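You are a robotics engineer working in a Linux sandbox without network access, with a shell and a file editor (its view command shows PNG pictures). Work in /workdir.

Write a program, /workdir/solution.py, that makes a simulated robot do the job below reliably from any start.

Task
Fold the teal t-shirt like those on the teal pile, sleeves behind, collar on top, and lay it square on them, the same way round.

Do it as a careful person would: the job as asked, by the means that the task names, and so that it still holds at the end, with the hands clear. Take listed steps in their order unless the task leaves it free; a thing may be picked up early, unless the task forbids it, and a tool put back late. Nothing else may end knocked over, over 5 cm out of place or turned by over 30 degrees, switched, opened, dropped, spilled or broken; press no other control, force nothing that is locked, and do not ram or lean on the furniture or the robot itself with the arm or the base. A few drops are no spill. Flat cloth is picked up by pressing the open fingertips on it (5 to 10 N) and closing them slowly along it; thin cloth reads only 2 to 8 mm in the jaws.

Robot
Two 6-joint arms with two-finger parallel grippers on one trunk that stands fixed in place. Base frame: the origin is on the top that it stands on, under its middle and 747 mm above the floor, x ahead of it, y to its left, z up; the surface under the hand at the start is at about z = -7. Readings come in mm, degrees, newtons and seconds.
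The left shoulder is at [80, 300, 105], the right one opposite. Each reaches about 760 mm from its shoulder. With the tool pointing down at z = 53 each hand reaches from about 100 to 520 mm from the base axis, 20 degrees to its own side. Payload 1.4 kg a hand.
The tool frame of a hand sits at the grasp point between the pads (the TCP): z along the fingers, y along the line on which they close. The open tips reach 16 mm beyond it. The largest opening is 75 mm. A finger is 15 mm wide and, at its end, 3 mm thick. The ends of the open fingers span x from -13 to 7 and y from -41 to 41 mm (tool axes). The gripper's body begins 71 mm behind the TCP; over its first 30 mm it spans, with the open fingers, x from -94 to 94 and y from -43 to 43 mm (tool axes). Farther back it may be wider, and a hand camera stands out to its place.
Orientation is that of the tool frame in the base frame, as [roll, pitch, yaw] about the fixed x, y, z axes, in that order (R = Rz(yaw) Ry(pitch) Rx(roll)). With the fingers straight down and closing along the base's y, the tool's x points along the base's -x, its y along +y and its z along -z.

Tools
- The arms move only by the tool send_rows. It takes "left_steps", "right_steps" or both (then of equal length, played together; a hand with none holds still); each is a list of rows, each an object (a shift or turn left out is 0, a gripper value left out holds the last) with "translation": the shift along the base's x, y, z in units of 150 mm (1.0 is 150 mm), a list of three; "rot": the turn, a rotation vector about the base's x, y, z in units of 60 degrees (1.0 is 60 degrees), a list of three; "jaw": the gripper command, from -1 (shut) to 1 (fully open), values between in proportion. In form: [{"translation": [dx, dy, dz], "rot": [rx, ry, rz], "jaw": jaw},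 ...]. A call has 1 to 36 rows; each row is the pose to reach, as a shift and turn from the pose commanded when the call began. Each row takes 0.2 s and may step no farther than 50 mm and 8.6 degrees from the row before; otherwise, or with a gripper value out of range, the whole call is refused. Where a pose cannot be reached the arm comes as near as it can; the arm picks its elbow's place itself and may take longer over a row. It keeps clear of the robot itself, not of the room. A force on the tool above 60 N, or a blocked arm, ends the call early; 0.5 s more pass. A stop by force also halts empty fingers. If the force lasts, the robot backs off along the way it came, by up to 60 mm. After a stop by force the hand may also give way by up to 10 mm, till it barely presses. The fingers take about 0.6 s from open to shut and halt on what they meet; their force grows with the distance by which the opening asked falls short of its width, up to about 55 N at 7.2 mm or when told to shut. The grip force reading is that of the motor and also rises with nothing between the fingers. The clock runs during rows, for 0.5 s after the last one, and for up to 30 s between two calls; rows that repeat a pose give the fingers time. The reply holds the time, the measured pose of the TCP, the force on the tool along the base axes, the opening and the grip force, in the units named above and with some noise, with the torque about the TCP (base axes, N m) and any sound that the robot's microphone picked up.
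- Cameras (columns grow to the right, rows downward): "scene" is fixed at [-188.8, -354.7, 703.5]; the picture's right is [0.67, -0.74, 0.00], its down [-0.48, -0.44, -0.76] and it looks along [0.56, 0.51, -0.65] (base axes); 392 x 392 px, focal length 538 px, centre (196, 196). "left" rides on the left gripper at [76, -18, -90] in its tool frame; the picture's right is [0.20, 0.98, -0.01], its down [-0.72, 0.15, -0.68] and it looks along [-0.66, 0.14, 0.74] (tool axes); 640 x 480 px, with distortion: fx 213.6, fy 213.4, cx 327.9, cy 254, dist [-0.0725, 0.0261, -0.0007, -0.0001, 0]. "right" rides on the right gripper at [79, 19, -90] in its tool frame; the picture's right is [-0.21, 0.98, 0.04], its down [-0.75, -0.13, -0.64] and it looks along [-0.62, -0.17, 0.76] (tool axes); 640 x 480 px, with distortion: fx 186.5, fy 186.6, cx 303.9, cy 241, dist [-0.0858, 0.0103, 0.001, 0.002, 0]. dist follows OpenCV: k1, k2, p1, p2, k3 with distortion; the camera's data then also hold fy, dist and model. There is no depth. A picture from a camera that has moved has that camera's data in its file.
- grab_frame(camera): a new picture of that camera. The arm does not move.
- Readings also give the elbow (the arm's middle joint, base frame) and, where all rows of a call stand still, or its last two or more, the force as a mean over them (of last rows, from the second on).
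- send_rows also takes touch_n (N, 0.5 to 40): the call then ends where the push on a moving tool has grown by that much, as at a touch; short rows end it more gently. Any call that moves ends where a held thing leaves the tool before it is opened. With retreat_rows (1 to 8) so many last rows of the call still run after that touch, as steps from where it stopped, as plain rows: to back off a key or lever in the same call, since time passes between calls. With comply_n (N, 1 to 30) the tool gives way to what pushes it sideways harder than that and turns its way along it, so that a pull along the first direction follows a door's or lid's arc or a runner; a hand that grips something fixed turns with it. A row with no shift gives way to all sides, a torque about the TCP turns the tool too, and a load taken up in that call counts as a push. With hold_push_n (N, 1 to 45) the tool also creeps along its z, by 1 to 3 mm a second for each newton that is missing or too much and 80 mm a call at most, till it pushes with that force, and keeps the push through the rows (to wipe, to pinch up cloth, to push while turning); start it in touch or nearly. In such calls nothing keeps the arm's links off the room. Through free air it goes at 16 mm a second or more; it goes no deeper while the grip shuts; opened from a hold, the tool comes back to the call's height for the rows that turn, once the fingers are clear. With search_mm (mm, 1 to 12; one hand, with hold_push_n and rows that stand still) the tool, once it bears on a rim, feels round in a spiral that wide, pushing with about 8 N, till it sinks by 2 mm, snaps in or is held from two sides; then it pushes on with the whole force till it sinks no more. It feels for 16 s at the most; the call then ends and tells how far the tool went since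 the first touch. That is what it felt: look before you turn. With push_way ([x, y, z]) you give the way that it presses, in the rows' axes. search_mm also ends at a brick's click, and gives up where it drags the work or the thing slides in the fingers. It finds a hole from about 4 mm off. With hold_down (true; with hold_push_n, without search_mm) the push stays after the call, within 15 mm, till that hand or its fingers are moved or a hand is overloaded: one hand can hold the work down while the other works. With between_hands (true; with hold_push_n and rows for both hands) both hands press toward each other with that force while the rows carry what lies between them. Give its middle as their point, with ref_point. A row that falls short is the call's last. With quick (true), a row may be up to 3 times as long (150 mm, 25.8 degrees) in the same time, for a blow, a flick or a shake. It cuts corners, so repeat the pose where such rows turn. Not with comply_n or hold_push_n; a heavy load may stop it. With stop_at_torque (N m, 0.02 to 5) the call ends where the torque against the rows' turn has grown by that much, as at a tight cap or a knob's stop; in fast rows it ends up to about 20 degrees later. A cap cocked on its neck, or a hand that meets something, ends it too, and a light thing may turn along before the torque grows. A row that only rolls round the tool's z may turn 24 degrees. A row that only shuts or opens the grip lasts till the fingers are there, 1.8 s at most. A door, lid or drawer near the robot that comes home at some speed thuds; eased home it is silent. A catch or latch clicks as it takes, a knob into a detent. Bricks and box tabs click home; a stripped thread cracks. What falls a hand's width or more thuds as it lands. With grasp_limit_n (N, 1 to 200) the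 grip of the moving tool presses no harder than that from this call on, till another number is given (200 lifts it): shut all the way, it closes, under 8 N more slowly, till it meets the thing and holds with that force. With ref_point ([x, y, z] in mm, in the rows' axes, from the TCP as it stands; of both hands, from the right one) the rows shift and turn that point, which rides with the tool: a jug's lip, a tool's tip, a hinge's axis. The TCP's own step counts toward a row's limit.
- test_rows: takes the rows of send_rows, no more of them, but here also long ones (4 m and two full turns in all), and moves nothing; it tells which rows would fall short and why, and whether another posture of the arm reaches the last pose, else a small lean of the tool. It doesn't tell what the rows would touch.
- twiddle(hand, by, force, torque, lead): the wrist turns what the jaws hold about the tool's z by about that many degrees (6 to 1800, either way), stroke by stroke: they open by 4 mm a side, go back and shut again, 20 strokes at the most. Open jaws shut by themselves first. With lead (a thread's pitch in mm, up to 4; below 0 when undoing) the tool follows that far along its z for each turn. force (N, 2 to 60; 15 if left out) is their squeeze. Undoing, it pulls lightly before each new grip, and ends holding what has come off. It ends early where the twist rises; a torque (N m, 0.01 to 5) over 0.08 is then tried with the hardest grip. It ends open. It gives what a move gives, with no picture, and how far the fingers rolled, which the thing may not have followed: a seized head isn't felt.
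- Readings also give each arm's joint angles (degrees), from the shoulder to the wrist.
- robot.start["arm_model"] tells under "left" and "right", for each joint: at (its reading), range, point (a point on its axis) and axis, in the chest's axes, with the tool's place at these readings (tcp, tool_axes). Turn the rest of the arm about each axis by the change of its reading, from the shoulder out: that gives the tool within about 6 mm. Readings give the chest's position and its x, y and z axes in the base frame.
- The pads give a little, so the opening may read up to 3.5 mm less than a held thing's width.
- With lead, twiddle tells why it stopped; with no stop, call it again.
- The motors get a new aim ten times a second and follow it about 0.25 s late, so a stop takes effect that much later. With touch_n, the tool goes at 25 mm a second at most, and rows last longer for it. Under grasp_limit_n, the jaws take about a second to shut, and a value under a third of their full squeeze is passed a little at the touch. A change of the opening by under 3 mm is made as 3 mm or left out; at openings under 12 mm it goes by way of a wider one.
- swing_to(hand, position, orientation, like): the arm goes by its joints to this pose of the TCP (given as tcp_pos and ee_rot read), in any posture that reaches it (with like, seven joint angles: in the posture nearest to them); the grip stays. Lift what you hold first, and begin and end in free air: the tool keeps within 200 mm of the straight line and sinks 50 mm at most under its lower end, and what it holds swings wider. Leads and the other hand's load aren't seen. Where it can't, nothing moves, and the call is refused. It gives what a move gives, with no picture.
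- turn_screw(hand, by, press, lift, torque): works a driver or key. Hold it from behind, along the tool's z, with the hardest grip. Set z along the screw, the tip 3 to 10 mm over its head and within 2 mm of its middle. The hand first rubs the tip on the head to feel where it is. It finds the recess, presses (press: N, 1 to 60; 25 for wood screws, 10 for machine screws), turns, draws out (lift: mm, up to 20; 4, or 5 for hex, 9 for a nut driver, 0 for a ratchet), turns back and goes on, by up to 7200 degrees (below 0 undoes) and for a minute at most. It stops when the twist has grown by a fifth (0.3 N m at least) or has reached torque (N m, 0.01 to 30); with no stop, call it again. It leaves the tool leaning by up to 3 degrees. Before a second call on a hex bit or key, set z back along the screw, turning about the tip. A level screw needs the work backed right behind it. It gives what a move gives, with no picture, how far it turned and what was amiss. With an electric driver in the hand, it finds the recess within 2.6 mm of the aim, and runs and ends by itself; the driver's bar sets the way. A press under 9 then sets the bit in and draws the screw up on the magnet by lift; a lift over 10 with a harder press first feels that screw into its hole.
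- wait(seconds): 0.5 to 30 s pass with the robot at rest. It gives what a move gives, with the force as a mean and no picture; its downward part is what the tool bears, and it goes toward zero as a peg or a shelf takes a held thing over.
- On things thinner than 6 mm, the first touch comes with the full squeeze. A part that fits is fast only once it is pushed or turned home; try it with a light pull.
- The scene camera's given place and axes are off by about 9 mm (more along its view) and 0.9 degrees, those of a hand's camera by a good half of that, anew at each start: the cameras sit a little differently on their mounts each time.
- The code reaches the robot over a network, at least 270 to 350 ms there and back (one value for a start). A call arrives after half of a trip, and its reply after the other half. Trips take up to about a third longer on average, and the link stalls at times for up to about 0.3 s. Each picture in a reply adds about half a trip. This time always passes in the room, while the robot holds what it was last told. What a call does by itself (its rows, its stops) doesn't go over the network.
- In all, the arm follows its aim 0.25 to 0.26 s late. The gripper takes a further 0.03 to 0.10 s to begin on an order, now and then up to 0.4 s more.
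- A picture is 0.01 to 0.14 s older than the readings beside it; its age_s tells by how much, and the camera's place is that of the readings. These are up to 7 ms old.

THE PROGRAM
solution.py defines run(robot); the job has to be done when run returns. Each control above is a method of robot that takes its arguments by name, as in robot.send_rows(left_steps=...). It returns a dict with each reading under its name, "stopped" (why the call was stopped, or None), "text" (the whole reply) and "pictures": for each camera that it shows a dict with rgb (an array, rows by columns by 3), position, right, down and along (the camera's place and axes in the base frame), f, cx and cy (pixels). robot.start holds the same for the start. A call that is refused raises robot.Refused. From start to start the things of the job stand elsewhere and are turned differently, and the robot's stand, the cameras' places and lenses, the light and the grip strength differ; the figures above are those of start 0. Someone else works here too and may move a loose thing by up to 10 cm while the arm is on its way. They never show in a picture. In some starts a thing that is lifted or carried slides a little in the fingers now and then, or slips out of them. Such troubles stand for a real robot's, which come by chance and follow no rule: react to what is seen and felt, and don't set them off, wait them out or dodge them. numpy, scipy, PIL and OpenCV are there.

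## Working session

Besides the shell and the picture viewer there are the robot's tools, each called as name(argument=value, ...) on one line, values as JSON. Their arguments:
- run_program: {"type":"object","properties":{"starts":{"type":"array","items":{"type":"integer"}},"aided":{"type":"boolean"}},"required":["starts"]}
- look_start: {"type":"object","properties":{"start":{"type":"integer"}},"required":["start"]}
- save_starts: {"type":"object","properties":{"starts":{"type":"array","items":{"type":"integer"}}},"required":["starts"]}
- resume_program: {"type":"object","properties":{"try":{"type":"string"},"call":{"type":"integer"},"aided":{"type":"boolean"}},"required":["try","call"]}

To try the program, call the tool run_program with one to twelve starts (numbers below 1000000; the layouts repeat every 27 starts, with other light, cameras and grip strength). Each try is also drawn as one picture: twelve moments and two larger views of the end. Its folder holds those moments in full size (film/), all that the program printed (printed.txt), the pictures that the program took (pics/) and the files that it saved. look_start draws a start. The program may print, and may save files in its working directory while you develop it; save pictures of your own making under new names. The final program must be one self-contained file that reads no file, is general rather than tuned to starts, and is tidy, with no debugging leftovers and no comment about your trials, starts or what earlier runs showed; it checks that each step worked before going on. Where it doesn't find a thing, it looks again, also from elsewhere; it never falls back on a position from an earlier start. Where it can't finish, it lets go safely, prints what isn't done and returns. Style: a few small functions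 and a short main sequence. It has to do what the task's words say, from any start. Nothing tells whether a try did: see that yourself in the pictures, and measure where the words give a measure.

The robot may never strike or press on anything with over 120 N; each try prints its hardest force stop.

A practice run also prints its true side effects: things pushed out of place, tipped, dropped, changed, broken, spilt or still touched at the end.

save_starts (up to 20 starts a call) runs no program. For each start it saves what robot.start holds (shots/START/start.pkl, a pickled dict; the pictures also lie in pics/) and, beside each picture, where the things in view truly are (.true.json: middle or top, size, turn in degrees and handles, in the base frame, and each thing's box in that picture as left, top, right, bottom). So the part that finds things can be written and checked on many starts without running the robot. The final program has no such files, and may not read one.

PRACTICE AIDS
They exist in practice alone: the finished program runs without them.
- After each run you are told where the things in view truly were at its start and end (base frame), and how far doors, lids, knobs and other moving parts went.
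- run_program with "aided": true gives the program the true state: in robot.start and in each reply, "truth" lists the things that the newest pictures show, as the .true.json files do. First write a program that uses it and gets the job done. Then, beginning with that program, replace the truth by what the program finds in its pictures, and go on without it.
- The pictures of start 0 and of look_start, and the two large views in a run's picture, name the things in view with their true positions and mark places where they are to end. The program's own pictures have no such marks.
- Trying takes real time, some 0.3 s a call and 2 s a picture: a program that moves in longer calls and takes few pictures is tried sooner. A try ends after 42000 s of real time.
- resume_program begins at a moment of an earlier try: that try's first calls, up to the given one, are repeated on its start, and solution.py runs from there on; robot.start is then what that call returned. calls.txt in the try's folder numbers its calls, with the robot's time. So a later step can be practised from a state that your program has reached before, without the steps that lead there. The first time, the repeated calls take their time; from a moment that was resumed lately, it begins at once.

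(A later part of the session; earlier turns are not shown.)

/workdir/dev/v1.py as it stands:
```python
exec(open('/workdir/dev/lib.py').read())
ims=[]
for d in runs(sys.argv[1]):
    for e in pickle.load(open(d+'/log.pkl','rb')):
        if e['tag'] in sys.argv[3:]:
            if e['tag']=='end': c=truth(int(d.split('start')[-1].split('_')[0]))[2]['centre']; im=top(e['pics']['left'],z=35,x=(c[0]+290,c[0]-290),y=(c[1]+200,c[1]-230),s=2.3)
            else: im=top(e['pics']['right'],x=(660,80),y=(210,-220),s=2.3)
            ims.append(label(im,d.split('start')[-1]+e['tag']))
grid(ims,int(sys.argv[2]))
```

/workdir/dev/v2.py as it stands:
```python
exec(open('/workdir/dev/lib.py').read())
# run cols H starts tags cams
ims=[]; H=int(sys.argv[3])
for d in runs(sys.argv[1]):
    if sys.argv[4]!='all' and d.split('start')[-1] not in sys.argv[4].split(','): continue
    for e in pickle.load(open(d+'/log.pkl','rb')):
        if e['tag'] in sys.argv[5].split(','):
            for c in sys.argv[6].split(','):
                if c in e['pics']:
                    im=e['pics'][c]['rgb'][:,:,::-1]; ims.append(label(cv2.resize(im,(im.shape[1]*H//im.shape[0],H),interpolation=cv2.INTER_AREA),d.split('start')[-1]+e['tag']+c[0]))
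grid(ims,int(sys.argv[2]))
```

run_program(starts=[0,1,2,4,7,8,10,11,15,17,22,26], aided=true)

```text
start 0: the program ran to its end; ended at 150 s after 67 calls; force stops 0; side effects: none; picture: runs/015_start0/film.png
truly, at the start (base frame, mm): teal t-shirt middle [320.0, -64.0, -5.0], its own corners (two of the hem, then the upper outer ends) [[555.0, -226.0, -6.0], [548.0, 107.0, -5.0], [201.0, 186.0, -5.0], [210.0, -318.0, -5.0]], the middle of its top edge [117.0, -68.0, -6.0], 100% lying open; folded teal t-shirt middle [379.0, 332.0, 22.0]; folded teal t-shirt middle [385.0, 326.0, 2.0]
truly, at the end (base frame, mm): teal t-shirt middle [434.0, 345.0, 36.0], its own corners (two of the hem, then the upper outer ends) [[391.0, 308.0, 34.0], [430.0, 496.0, 4.0], [456.0, 390.0, 35.0], [442.0, 168.0, -6.0]], the middle of its top edge [296.0, 345.0, 35.0], 41% lying open; folded teal t-shirt middle [378.0, 332.0, 21.0]; folded teal t-shirt middle [384.0, 326.0, 2.0]

start 1: the program ran to its end; ended at 28 s after 13 calls; force stops 0; side effects: od tee is still touched; picture: runs/015_start1/film.png
truly, at the start (base frame, mm): teal t-shirt middle [304.0, -23.0, 1.0], its own corners (two of the hem, then the upper outer ends) [[544.0, -177.0, 1.0], [527.0, 156.0, 1.0], [177.0, 223.0, 1.0], [203.0, -280.0, 1.0]], the middle of its top edge [102.0, -33.0, 1.0], 100% lying open; folded teal t-shirt middle [391.0, 409.0, 29.0]; folded teal t-shirt middle [396.0, 403.0, 9.0]
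truly, at the end (base frame, mm): teal t-shirt middle [304.0, -6.0, 3.0], its own corners (two of the hem, then the upper outer ends) [[533.0, -166.0, 1.0], [534.0, 109.0, 11.0], [207.0, 243.0, 3.0], [187.0, -251.0, 3.0]], the middle of its top edge [100.0, 2.0, 1.0], 99% lying open; folded teal t-shirt middle [396.0, 403.0, 9.0]; folded teal t-shirt middle [391.0, 409.0, 29.0]
crash

start 2: the program ran to its end; ended at 155 s after 67 calls; force stops 0; side effects: none; picture: runs/015_start2/film.png
truly, at the start (base frame, mm): teal t-shirt middle [339.0, -9.0, -6.0], its own corners (two of the hem, then the upper outer ends) [[562.0, -186.0, -6.0], [579.0, 146.0, -6.0], [237.0, 249.0, -5.0], [212.0, -255.0, -5.0]], the middle of its top edge [137.0, 1.0, -6.0], 100% lying open; folded teal t-shirt middle [423.0, 336.0, 22.0]; folded teal t-shirt middle [429.0, 329.0, 2.0]
truly, at the end (base frame, mm): teal t-shirt middle [466.0, 350.0, 38.0], its own corners (two of the hem, then the upper outer ends) [[377.0, 277.0, 34.0], [459.0, 425.0, 9.0], [484.0, 463.0, -7.0], [519.0, 243.0, 39.0]], the middle of its top edge [328.0, 336.0, 34.0], 36% lying open; folded teal t-shirt middle [423.0, 336.0, 21.0]; folded teal t-shirt middle [429.0, 329.0, 2.0]

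start 4: the program ran to its end; ended at 176 s after 78 calls; force stops 0; side effects: none; picture: runs/015_start4/film.png
truly, at the start (base frame, mm): teal t-shirt middle [314.0, -7.0, -2.0], its own corners (two of the hem, then the upper outer ends) [[561.0, -150.0, -3.0], [528.0, 181.0, -2.0], [176.0, 232.0, -2.0], [225.0, -270.0, -2.0]], the middle of its top edge [112.0, -27.0, -3.0], 100% lying open; folded teal t-shirt middle [319.0, 423.0, 25.0]; folded teal t-shirt middle [325.0, 417.0, 5.0]
truly, at the end (base frame, mm): teal t-shirt middle [397.0, 400.0, 35.0], its own corners (two of the hem, then the upper outer ends) [[359.0, 310.0, 36.0], [391.0, 540.0, -3.0], [382.0, 430.0, 40.0], [408.0, 285.0, 39.0]], the middle of its top edge [240.0, 401.0, 37.0], 45% lying open; folded teal t-shirt middle [347.0, 384.0, 24.0]; folded teal t-shirt middle [352.0, 378.0, 5.0]

start 7: the program ran to its end; ended at 187 s after 79 calls; force stops 0; side effects: none; picture: runs/015_start7/film.png
truly, at the start (base frame, mm): teal t-shirt middle [301.0, -50.0, 2.0], its own corners (two of the hem, then the upper outer ends) [[524.0, -228.0, 1.0], [541.0, 105.0, 2.0], [199.0, 208.0, 2.0], [174.0, -296.0, 2.0]], the middle of its top edge [99.0, -39.0, 1.0], 100% lying open; folded teal t-shirt middle [398.0, 363.0, 29.0]; folded teal t-shirt middle [405.0, 359.0, 9.0]
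truly, at the end (base frame, mm): teal t-shirt middle [432.0, 374.0, 45.0], its own corners (two of the hem, then the upper outer ends) [[371.0, 297.0, 36.0], [372.0, 440.0, 3.0], [435.0, 434.0, 40.0], [457.0, 382.0, 38.0]], the middle of its top edge [322.0, 333.0, 38.0], 31% lying open; folded teal t-shirt middle [398.0, 358.0, 26.0]; folded teal t-shirt middle [406.0, 354.0, 8.0]

start 8: the program ran to its end; ended at 171 s after 78 calls; force stops 0; side effects: od pile was pushed out of place; picture: runs/015_start8/film.png
truly, at the start (base frame, mm): teal t-shirt middle [317.0, 21.0, -4.0], its own corners (two of the hem, then the upper outer ends) [[573.0, -106.0, -5.0], [518.0, 223.0, -4.0], [163.0, 251.0, -3.0], [245.0, -247.0, -3.0]], the middle of its top edge [117.0, -12.0, -5.0], 100% lying open; folded teal t-shirt middle [429.0, 405.0, 24.0]; folded teal t-shirt middle [435.0, 399.0, 4.0]
truly, at the end (base frame, mm): teal t-shirt middle [461.0, 229.0, 30.0], its own corners (two of the hem, then the upper outer ends) [[389.0, 161.0, 4.0], [406.0, 245.0, 4.0], [403.0, 210.0, 17.0], [477.0, 226.0, 32.0]], the middle of its top edge [427.0, 275.0, 47.0], 22% lying open; folded teal t-shirt middle [412.0, 344.0, 21.0]; folded teal t-shirt middle [418.0, 339.0, 3.0]

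start 10: the program ran to its end; ended at 176 s after 77 calls; force stops 0; side effects: od pile was pushed out of place; picture: runs/015_start10/film.png
truly, at the start (base frame, mm): teal t-shirt middle [323.0, -27.0, -1.0], its own corners (two of the hem, then the upper outer ends) [[576.0, -159.0, -1.0], [529.0, 171.0, -1.0], [174.0, 207.0, 0.0], [247.0, -292.0, -1.0]], the middle of its top edge [123.0, -56.0, -1.0], 100% lying open; folded teal t-shirt middle [394.0, 439.0, 27.0]; folded teal t-shirt middle [398.0, 432.0, 7.0]
truly, at the end (base frame, mm): teal t-shirt middle [443.0, 388.0, 29.0], its own corners (two of the hem, then the upper outer ends) [[394.0, 276.0, 37.0], [449.0, 512.0, -2.0], [425.0, 445.0, 32.0], [460.0, 333.0, 39.0]], the middle of its top edge [291.0, 419.0, 38.0], 45% lying open; folded teal t-shirt middle [394.0, 361.0, 24.0]; folded teal t-shirt middle [400.0, 356.0, 6.0]

start 11: the program ran to its end; ended at 159 s after 68 calls; force stops 0; side effects: none; picture: runs/015_start11/film.png
truly, at the start (base frame, mm): teal t-shirt middle [323.0, -125.0, 1.0], its own corners (two of the hem, then the upper outer ends) [[561.0, -282.0, 0.0], [548.0, 51.0, 1.0], [200.0, 123.0, 1.0], [218.0, -381.0, 1.0]], the middle of its top edge [121.0, -132.0, 0.0], 100% lying open; folded teal t-shirt middle [418.0, 244.0, 28.0]; folded teal t-shirt middle [425.0, 239.0, 8.0]
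truly, at the end (base frame, mm): teal t-shirt middle [434.0, 247.0, 45.0], its own corners (two of the hem, then the upper outer ends) [[367.0, 136.0, 11.0], [331.0, 325.0, 26.0], [441.0, 296.0, 44.0], [457.0, 180.0, 45.0]], the middle of its top edge [321.0, 231.0, 40.0], 34% lying open; folded teal t-shirt middle [418.0, 243.0, 27.0]; folded teal t-shirt middle [425.0, 239.0, 8.0]

start 15: the program ran to its end; ended at 181 s after 77 calls; force stops 0; side effects: none; picture: runs/015_start15/film.png
truly, at the start (base frame, mm): teal t-shirt middle [299.0, -16.0, -5.0], its own corners (two of the hem, then the upper outer ends) [[546.0, -158.0, -5.0], [512.0, 173.0, -5.0], [159.0, 223.0, -4.0], [211.0, -279.0, -4.0]], the middle of its top edge [97.0, -37.0, -5.0], 100% lying open; folded teal t-shirt middle [392.0, 394.0, 23.0]; folded teal t-shirt middle [400.0, 391.0, 3.0]
truly, at the end (base frame, mm): teal t-shirt middle [437.0, 397.0, 26.0], its own corners (two of the hem, then the upper outer ends) [[413.0, 306.0, 35.0], [455.0, 482.0, -5.0], [417.0, 476.0, -6.0], [437.0, 210.0, -6.0]], the middle of its top edge [295.0, 354.0, 34.0], 45% lying open; folded teal t-shirt middle [397.0, 373.0, 20.0]; folded teal t-shirt middle [405.0, 370.0, 2.0]

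start 17: the program ran to its end; ended at 150 s after 66 calls; force stops 0; side effects: none; picture: runs/015_start17/film.png
truly, at the start (base frame, mm): teal t-shirt middle [301.0, -37.0, 0.0], its own corners (two of the hem, then the upper outer ends) [[526.0, -213.0, -1.0], [540.0, 120.0, 0.0], [197.0, 219.0, 0.0], [177.0, -285.0, 0.0]], the middle of its top edge [99.0, -29.0, -1.0], 100% lying open; folded teal t-shirt middle [463.0, 273.0, 27.0]; folded teal t-shirt middle [469.0, 267.0, 7.0]
truly, at the end (base frame, mm): teal t-shirt middle [518.0, 302.0, 35.0], its own corners (two of the hem, then the upper outer ends) [[471.0, 279.0, 40.0], [570.0, 428.0, 0.0], [511.0, 378.0, -1.0], [520.0, 170.0, -2.0]], the middle of its top edge [368.0, 283.0, 39.0], 44% lying open; folded teal t-shirt middle [463.0, 273.0, 26.0]; folded teal t-shirt middle [469.0, 267.0, 7.0]

start 22: the program ran to its end; ended at 170 s after 75 calls; force stops 0; side effects: od pile was pushed out of place; picture: runs/015_start22/film.png
truly, at the start (base frame, mm): teal t-shirt middle [317.0, 49.0, -5.0], its own corners (two of the hem, then the upper outer ends) [[575.0, -73.0, -5.0], [515.0, 254.0, -5.0], [159.0, 277.0, -4.0], [249.0, -219.0, -4.0]], the middle of its top edge [117.0, 13.0, -5.0], 100% lying open; folded teal t-shirt middle [326.0, 431.0, 23.0]; folded teal t-shirt middle [332.0, 425.0, 3.0]
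truly, at the end (base frame, mm): teal t-shirt middle [388.0, 288.0, 41.0], its own corners (two of the hem, then the upper outer ends) [[294.0, 287.0, 13.0], [352.0, 289.0, 20.0], [319.0, 274.0, 29.0], [421.0, 275.0, 49.0]], the middle of its top edge [344.0, 295.0, 50.0], 18% lying open; folded teal t-shirt middle [359.0, 381.0, 21.0]; folded teal t-shirt middle [364.0, 377.0, 2.0]

start 26: the program ran to its end; ended at 57 s after 20 calls; force stops 1, the hardest at 70 N; side effects: od tee is still touched; picture: runs/015_start26/film.png
truly, at the start (base frame, mm): teal t-shirt middle [284.0, -21.0, -1.0], its own corners (two of the hem, then the upper outer ends) [[516.0, -187.0, -2.0], [516.0, 146.0, -1.0], [170.0, 231.0, -1.0], [170.0, -274.0, -1.0]], the middle of its top edge [82.0, -21.0, -2.0], 100% lying open; folded teal t-shirt middle [408.0, 431.0, 26.0]; folded teal t-shirt middle [416.0, 434.0, 6.0]
truly, at the end (base frame, mm): teal t-shirt middle [289.0, 20.0, 1.0], its own corners (two of the hem, then the upper outer ends) [[520.0, -120.0, -1.0], [515.0, 77.0, -2.0], [173.0, 4.0, -2.0], [171.0, -201.0, -1.0]], the middle of its top edge [91.0, 52.0, -2.0], 79% lying open
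crash
```

```bash
cd /workdir; grep -H 'STOP' runs/015_start*/log.txt | cut -c10-260; for d in runs/015_start*; do echo $d $(grep -E '^(shut|up|laid)' $d/log.txt | sed -E 's/ real.* sim [0-9.]+//; s/\[[^]]*\] err \[[^]]*\] Fz [-0-9.]+ gap//g; s/ [0-9]+N//g; s/\| //g'); done; python3 dev/v1.py 15 8 side
```

```text
start1/log.txt:!!STOP 27.8 stopped in row 4 (right hand): the held thing left the tool; the commanded pose is now the measured one
start11/log.txt:!!STOP 125.1 None left hand out of reach, approached as far as the arm can: row 5 (row 5: joint 4 at its end (1 is at the shoulder); short by 12.0 mm and 1.0 degrees)
start26/log.txt:!!STOP 56.8 stopped in row 5 (right hand): the force on the tool passed its limit at 70 N (the readings are from after the stop); the commanded pose is now the measured one
runs/015_start0 shut l 3.6 r 3.3 up l 3.6 r 3.0 shut r 3.9 l 3.0 up l 3.0 r 3.9 shut l 4.2 r 3.9 shut l 4.2 r 4.5 shut l 4.5 r 3.3 up l 3.9 r 1.5 laid l 3.9 r 1.5
runs/015_start1 shut l 3.8 r 0.0 shut r 1.9
runs/015_start10 shut l 4.2 r 4.2 up l 4.2 r 4.2 shut l 2.8 r 4.8 up l 2.8 r 3.0 shut l 4.4 r 5.2 shut l 4.4 shut l 4.0 up l 4.0 r 4.8 laid l 4.0 r 4.8
runs/015_start11 shut l 2.4 r 2.8 up l 2.4 r 2.8 shut r 3.6 l 4.0 up l 4.0 r 3.6 shut l 5.6 r 3.6 shut r 4.0 shut r 3.6 up l 4.8 r 3.6 laid l 4.4 r 3.6
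runs/015_start15 shut l 4.1 r 4.1 up l 4.1 r 3.8 shut l 3.5 r 3.5 up l 3.5 r 3.5 shut l 4.3 r 5.2 shut l 4.9 shut l 4.6 up l 4.3 r 4.9 laid l 4.3 r 4.6
runs/015_start17 shut l 3.0 r 3.0 up l 3.0 r 2.9 shut r 2.9 l 3.2 up l 3.0 r 2.9 shut l 4.4 r 3.6 shut l 3.4 r 5.1 shut l 4.8 up l 4.2 r 3.2 laid l 4.2 r 3.0
runs/015_start2 shut l 4.3 r 4.3 up l 4.3 r 4.1 shut r 4.6 l 4.1 up l 3.8 r 4.3 shut l 4.3 r 4.3 shut l 3.5 r 4.9 shut l 4.1 r 2.6 up l 3.8 r 2.6 laid l 3.8 r 2.3
runs/015_start22 shut l 4.0 r 4.3 up l 3.6 r 4.3 shut l 3.6 r 3.3 up l 3.3 r 3.0 shut l 0.0 r 4.3 shut l 0.0 r 5.0 shut l 0.0 up l 0.0 r 4.6 laid l 0.0 r 4.3
runs/015_start26 shut l 4.5 r 2.8 up l 4.2 r 2.8
runs/015_start4 shut l 3.4 r 3.1 up l 3.4 r 3.1 shut l 3.6 r 3.9 up l 3.4 r 3.8 shut l 4.8 r 4.0 shut l 5.2 r 4.2 shut r 3.9 up l 5.1 r 3.8 laid l 5.0 r 3.8
runs/015_start7 shut l 4.2 r 4.2 up l 4.1 r 4.0 shut r 2.8 l 3.9 up l 3.9 r 2.6 shut l 4.7 r 6.2 shut l 4.6 shut l 5.4 up l 2.8 r 4.1 laid l 2.4 r 4.1
runs/015_start8 shut r 3.1 l 4.3 up l 4.3 r 3.1 shut l 4.7 r 3.1 up l 4.7 r 3.1 shut l 4.3 r 4.7 shut l 4.3 r 5.1 shut l 0.0 up l 0.0 r 4.7 laid l 0.0 r 4.7
```

View /workdir/dev/m.png

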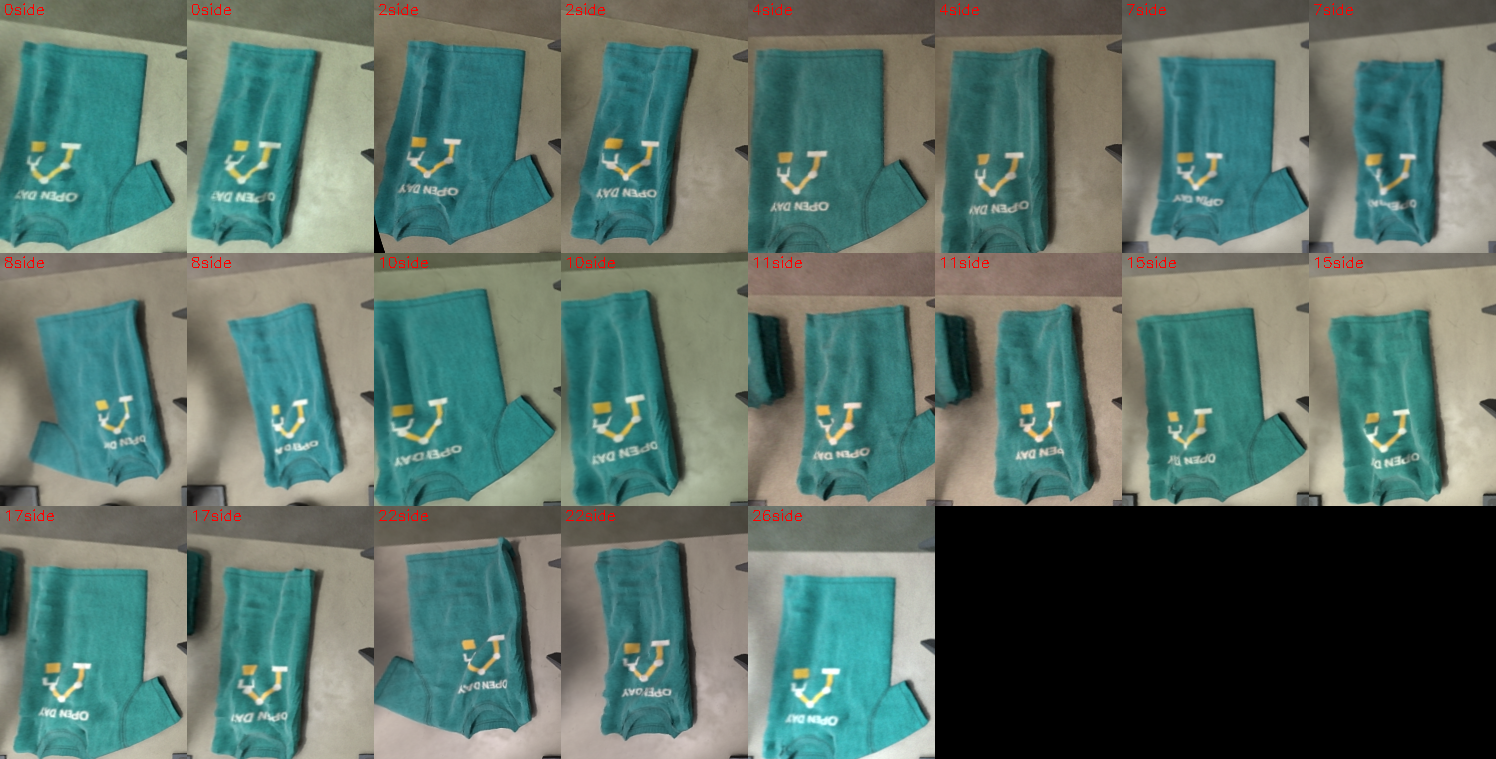

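```bash
cd /workdir; python3 dev/v2.py 15 5 300 0,2,11,7 hang,over,out,laid,end scene
```

```text
(no output)
```

View /workdir/dev/m.png

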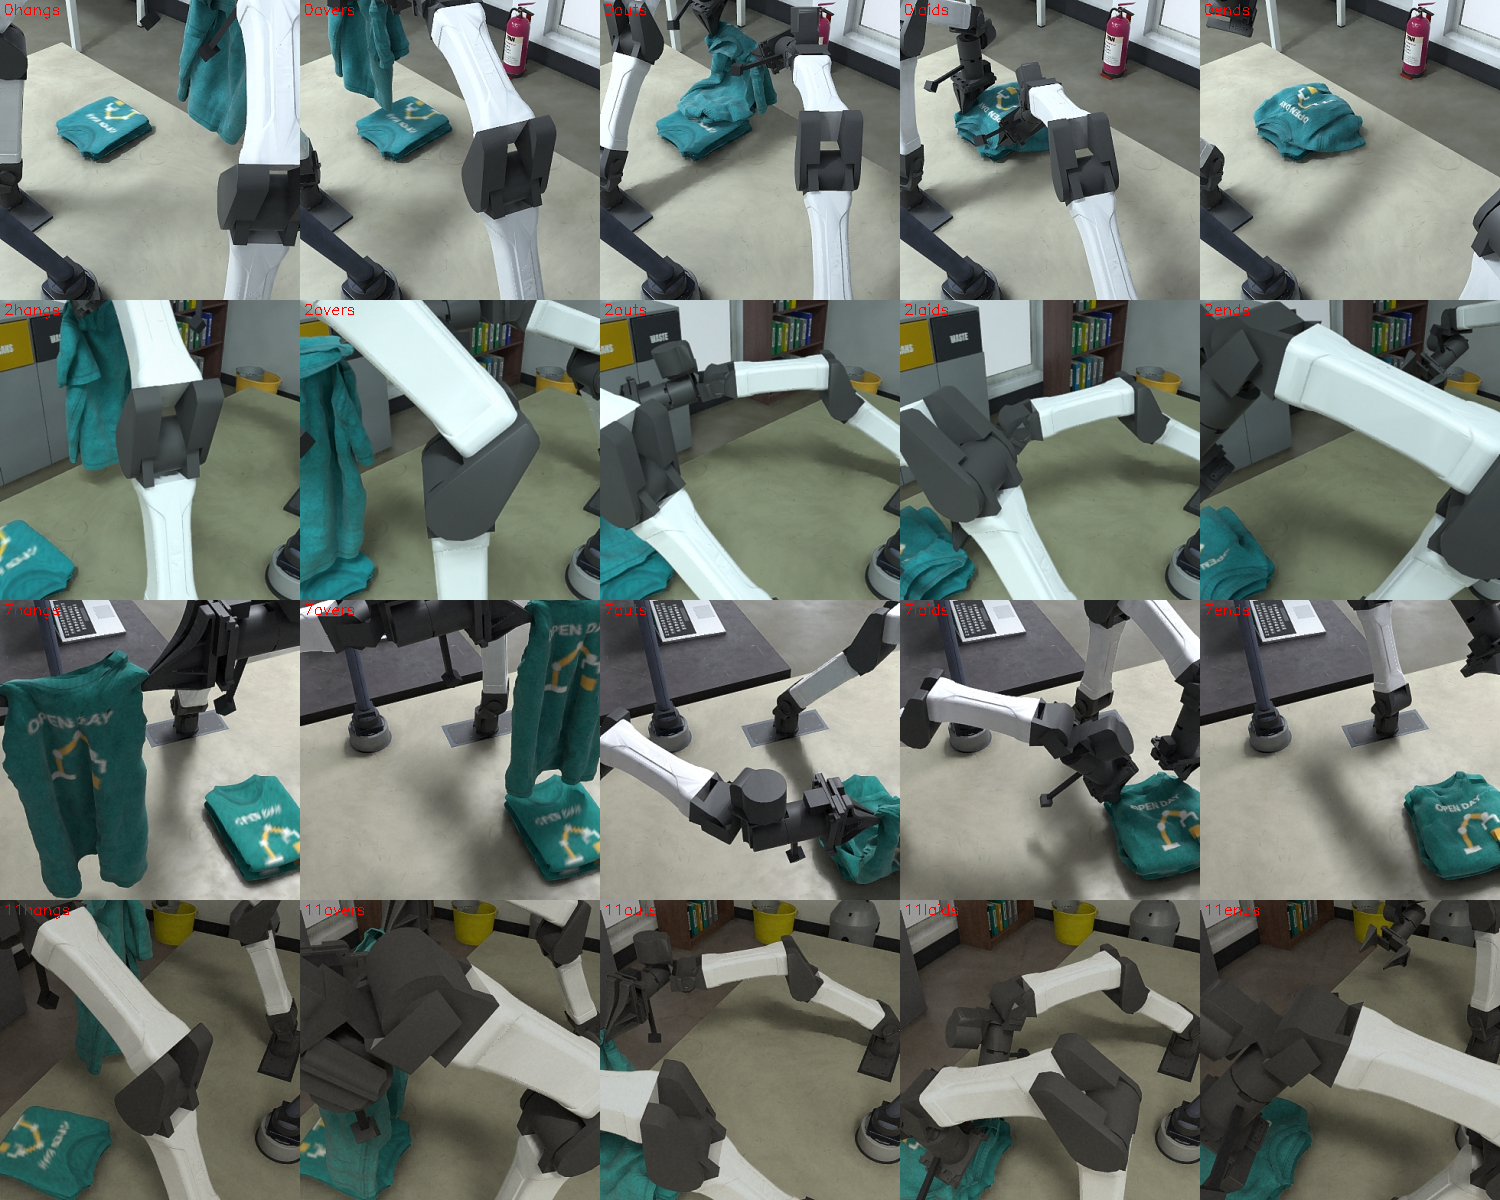

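```bash
cd /workdir; python3 dev/v2.py 15 4 330 0,7,11 over,out,end,end2 left; grep -E -A1 '^(up|over|out|laid)' runs/015_start7/log.txt | tail -11 | cut -c1-230;  grep -E -A1 '^(over|out)' runs/015_start{0,11}/log.txt | cut -c18-250
```

```text
up real 477 sim 62.9 | l [141. 137. 192.] err [ 6.  3. -1.] Fz 3.9 gap 3.9 10N | r [539. 102. 192.] err [-7.  7. 16.] Fz 0.3 gap 2.6 6N
    truth up c [306.0, 112.0, 89.0] size None top 221.0 own [[534.0, 99.0, 162.0], [516.0, 56.0, 1.0], [192.0, 7.0, 0.0], [208.0, 101.0, 53.0]] neck [134.0, 169.0, 120.0]
--
up real 1066 sim 131.0 | l [428.  75. 447.] err [-3. -6. -0.] Fz 4.0 gap 2.8 57N | r [414. -82. 447.] err [-6. -4. -2.] Fz 4.5 gap 4.1 57N
    truth hang c [420.0, -18.0, 304.0] size None top 479.0 own [[441.0, -91.0, 81.0], [449.0, 48.0, 74.0], [387.0, 55.0, 339.0], [416.0, -5.0, 355.0]] neck [392.0, -17.0, 456.0]
over real 1163 sim 137.8 | l [317. 405. 456.] err [ -6. -13.   0.] Fz -5.4 gap 2.5 58N | r [322. 247. 456.] err [-6. -6. -1.] Fz 1.6 gap 4.1 57N
    truth over c [322.0, 319.0, 311.0] size None top 490.0 own [[339.0, 246.0, 83.0], [325.0, 408.0, 88.0], [285.0, 361.0, 350.0], [326.0, 322.0, 363.0]] neck [287.0, 306.0, 458.0]
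out real 1269 sim 144.6 | l [522. 412. 212.] err [-0.  3. -0.] Fz 0.0 gap 2.5 57N | r [528. 255. 212.] err [-6.  3.  5.] Fz 1.0 gap 4.1 57N
    truth out c [502.0, 332.0, 104.0] size None top 245.0 own [[369.0, 273.0, 51.0], [391.0, 418.0, 6.0], [493.0, 386.0, 96.0], [544.0, 326.0, 121.0]] neck [498.0, 320.0, 220.0]
laid real 1385 sim 151.7 | l [332. 403.  52.] err [ 8. 12. -0.] Fz 3.3 gap 2.4 57N | r [338. 251.  52.] err [7. 3. 7.] Fz -2.3 gap 4.1 57N
    truth laid c [429.0, 330.0, 46.0] size None top 73.0 own [[358.0, 273.0, 35.0], [387.0, 418.0, 5.0], [445.0, 386.0, 46.0], [458.0, 334.0, 42.0]] neck [324.0, 314.0, 38.0]
og.txt:over real 1027 sim 123.9 | l [306. 425. 449.] err [ -4. -13.  -3.] Fz 1.5 gap 3.9 13N | r [292. 252. 449.] err [-1. -0. -5.] Fz -7.9 gap 1.5 55N
og.txt-    truth over c [321.0, 369.0, 325.0] size None top 481.0 own [[355.0, 339.0, 89.0], [304.0, 478.0, 147.0], [308.0, 396.0, 347.0], [291.0, 230.0, 293.0]] neck [283.0, 342.0, 405.0]
og.txt:out real 1113 sim 130.8 | l [512. 409. 205.] err [2. 0. 7.] Fz -2.4 gap 3.9 13N | r [498. 235. 205.] err [-2.  2. 23.] Fz -0.1 gap 1.5 55N
og.txt-    truth out c [504.0, 344.0, 111.0] size None top 243.0 own [[392.0, 308.0, 34.0], [433.0, 478.0, -4.0], [520.0, 390.0, 99.0], [493.0, 200.0, 79.0]] neck [477.0, 334.0, 187.0]

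log.txt:over real 1020 sim 128.6 | l [327. 316. 455.] err [-6. -7.  5.] Fz 3.0 gap 4.8 7N | r [351. 148. 455.] err [ 4.  1. -3.] Fz -6.3 gap 3.6 52N
log.txt-    truth over c [344.0, 238.0, 296.0] size None top 481.0 own [[364.0, 147.0, 62.0], [313.0, 335.0, 78.0], [347.0, 235.0, 403.0], [303.0, 176.0, 313.0]] neck [316.0, 223.0, 467.0]
log.txt:out real 1111 sim 135.2 | l [530. 346. 211.] err [ 2. -1.  4.] Fz 2.6 gap 4.8 6N | r [555. 178. 211.] err [-6.  3. 18.] Fz 2.0 gap 3.6 52N
log.txt-    truth out c [505.0, 255.0, 101.0] size None top 253.0 own [[376.0, 130.0, 16.0], [340.0, 334.0, 37.0], [545.0, 271.0, 140.0], [505.0, 207.0, 87.0]] neck [518.0, 255.0, 227.0]
```

View /workdir/dev/m.png

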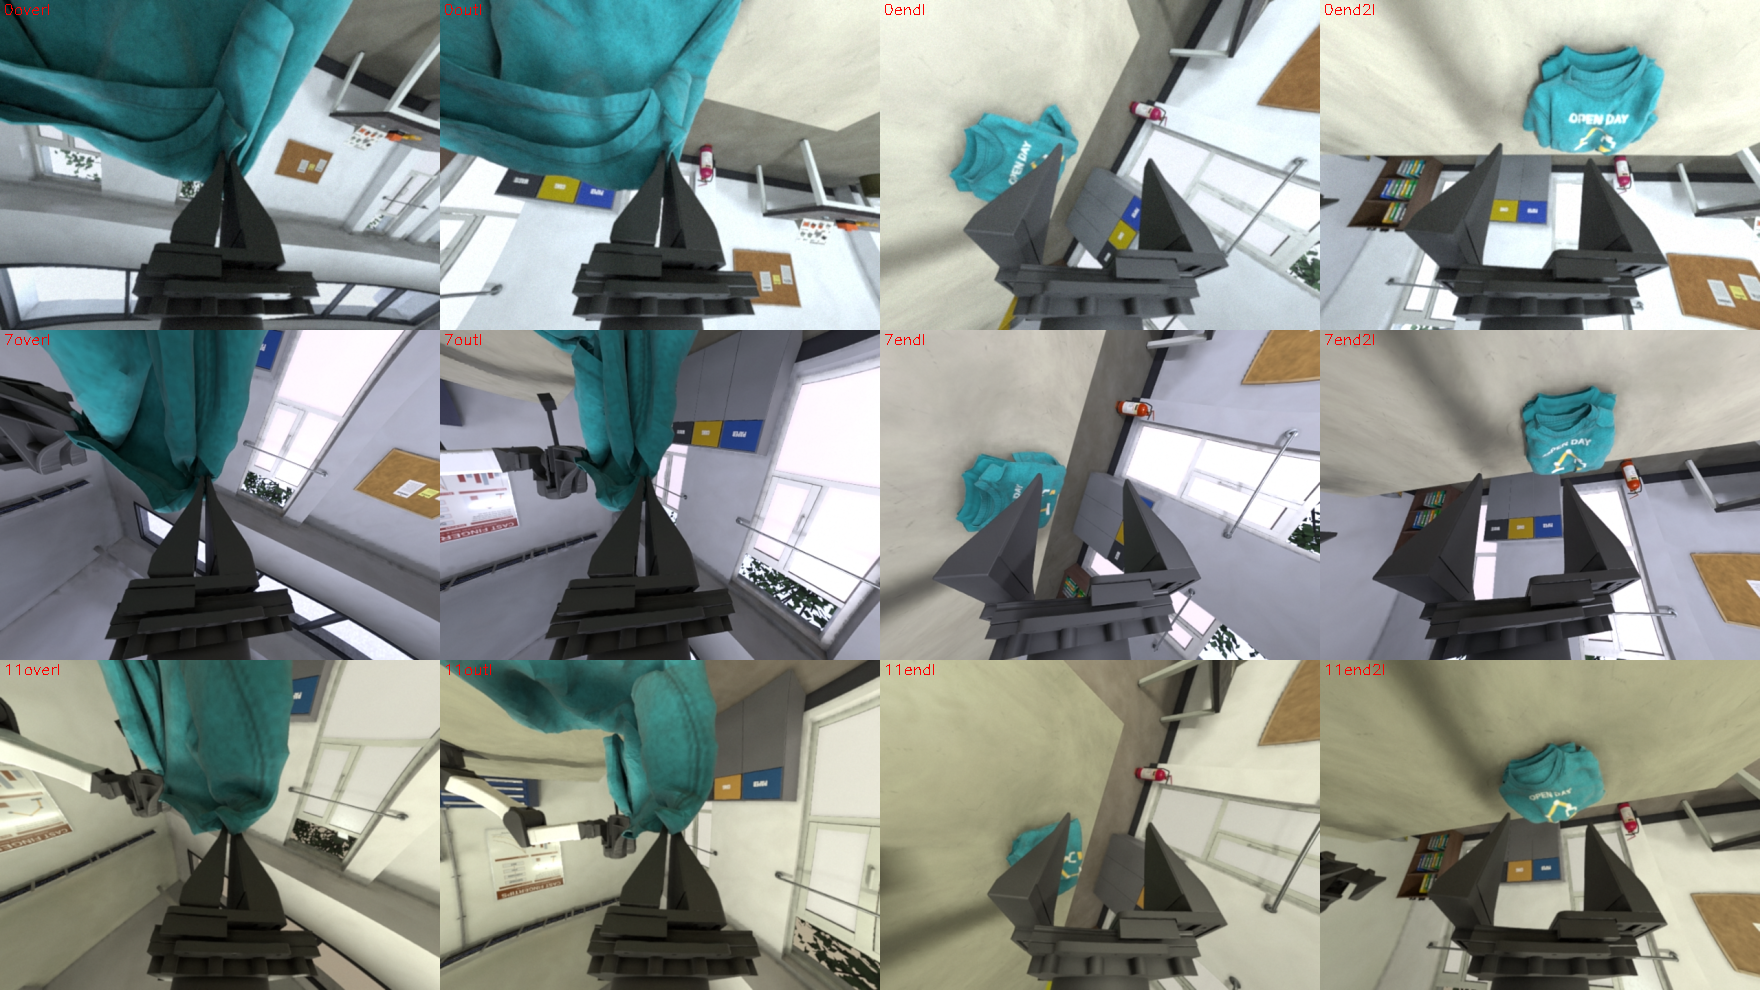

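```bash
cd /workdir; grep -vE 'truth|File|^ ' runs/015_start26/log.txt | tail -7 | cut -c1-190;  grep -vE 'truth|File|^ ' runs/015_start1/log.txt | cut -c1-190 | sed -n 3,10p; grep -hE '^shut' runs/015_start{0,4,10,15,8}/log.txt | cut -c20-190 | head -14; python3 dev/v2.py 15 4 300 1,7 shut right;  python3 - <<'E'
import cv2,glob,numpy as np
f=sorted(glob.glob('/workdir/runs/015_start26/film/*')); a=cv2.imread('/workdir/dev/m.png'); b=[cv2.imread(x) for x in f[-3:]]; b=np.hstack([cv2.resize(i,(i.shape[1]*300//i.shape[0],300)) for i in b]); cv2.imwrite('/workdir/dev/m.png',np.vstack([a,np.pad(b,((0,0),(0,a.shape[1]-b.shape[1]),(0,0)))]))
E
```

```text
plan 1 [123, 84] [81 30]
hover real 388 sim 55.0 | r [502. -48.  31.] err [ 2.  6. 11.] Fz 2.7 gap 37.5 0N | l [122. -41.  31.] err [0. 1. 4.] Fz 1.5 gap 38.0 0N
plan (0, 14) (4, 1)
!!STOP 56.8 stopped in row 5 (right hand): the force on the tool passed its limit at 70 N (the readings are from after the stop); the commanded pose is now the measured one
!!CRASH Traceback (most recent call last):
<run_path>.Trouble: a move was stopped: stopped in row 5 (right hand): the force on the tool passed its limit at 70 N (the readings are from after the stop); the commanded pose is now the me

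plan 0 [56, 120] [28 75]
hover real 18 sim 16.1 | l [511.  81.  33.] err [ 4. -2.  3.] Fz -1.7 gap 38.1 0N | r [131.  62.  33.] err [-2.  3.  3.] Fz 2.3 gap 38.1 0N
plan (0, 12) (0, 8)
shut real 69 sim 19.1 | l [511.  81.   4.] err [ 3. -4.  3.] Fz 11.7 gap 3.8 21N | r [131.  62.   4.] err [-2. -7.  2.] Fz 8.8 gap 0.0 2N
hover real 133 sim 21.6 | r [131.  62.  33.] err [-1. -3. -4.] Fz -1.9 gap 38.1 0N
plan (0, 6)
shut real 193 sim 24.7 | r [131.  62.   4.] err [ 2. -7.  2.] Fz 11.8 gap 1.9 3N
!!STOP 27.8 stopped in row 4 (right hand): the held thing left the tool; the commanded pose is now the measured one
.3 | l [530.  33.  -2.] err [-4. -1.  3.] Fz 2.1 gap 3.6 18N | r [150.  26.  -2.] err [ 1. -1.  1.] Fz 9.5 gap 3.3 55N
1.8 | r [531. -47.  -2.] err [-1.  2. -2.] Fz 6.5 gap 3.9 7N | l [151. -38.  -2.] err [0. 1. 2.] Fz 8.6 gap 3.0 56N
7.1 | l [165.  99.  -2.] err [-0. -5.  2.] Fz 9.5 gap 4.2 19N | r [162. -63.  -2.] err [ 2. 10.  1.] Fz 8.2 gap 3.9 20N
03.4 | l [165.  99.  -2.] err [-1. -9.  1.] Fz 12.1 gap 4.2 17N | r [162. -63.  -2.] err [-2.  9. -0.] Fz 12.9 gap 4.5 13N
09.5 | l [165.  99.  -2.] err [  0. -10.   1.] Fz 15.9 gap 4.5 15N | r [162. -63.  -2.] err [-1.  9. -0.] Fz 16.9 gap 3.3 7N
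.1 | l [516. 106.   1.] err [ 2.  1. -1.] Fz 4.8 gap 3.4 37N | r [137.  69.   1.] err [-2.  1.  4.] Fz 10.9 gap 3.1 47N
7.8 | l [522. -24.   1.] err [ 2. -1.  0.] Fz 6.9 gap 3.6 21N | r [143. -49.   1.] err [1. 2. 1.] Fz 11.0 gap 3.9 13N
07.3 | l [132.  93.   1.] err [ 0. -4.  1.] Fz 9.2 gap 4.8 58N | r [143. -69.   1.] err [-2.  9.  4.] Fz 10.3 gap 4.0 58N
13.3 | l [132.  93.   1.] err [-2. -8. -2.] Fz 12.6 gap 5.2 58N | r [143. -69.   1.] err [-2.  9.  4.] Fz 13.5 gap 4.2 58N
19.1 | r [143. -69.   1.] err [-1.  6.  4.] Fz 19.5 gap 3.9 58N
.5 | l [520.  96.   2.] err [ 1.  0. -1.] Fz 5.6 gap 4.2 14N | r [144.  41.   2.] err [-0. -2.  2.] Fz 7.4 gap 4.2 16N
7.7 | l [538.  10.   2.] err [ 0.  1. -0.] Fz 6.9 gap 2.8 58N | r [164. -59.   2.] err [-1. -1. -3.] Fz 5.4 gap 4.8 6N
07.3 | l [142.  82.   2.] err [-1.  1.  1.] Fz 12.1 gap 4.4 11N | r [172. -77.   2.] err [-1. 11.  6.] Fz 9.7 gap 5.2 15N
13.8 | l [142.  82.   2.] err [ 1. -6. -2.] Fz 13.4 gap 4.4 58N
```

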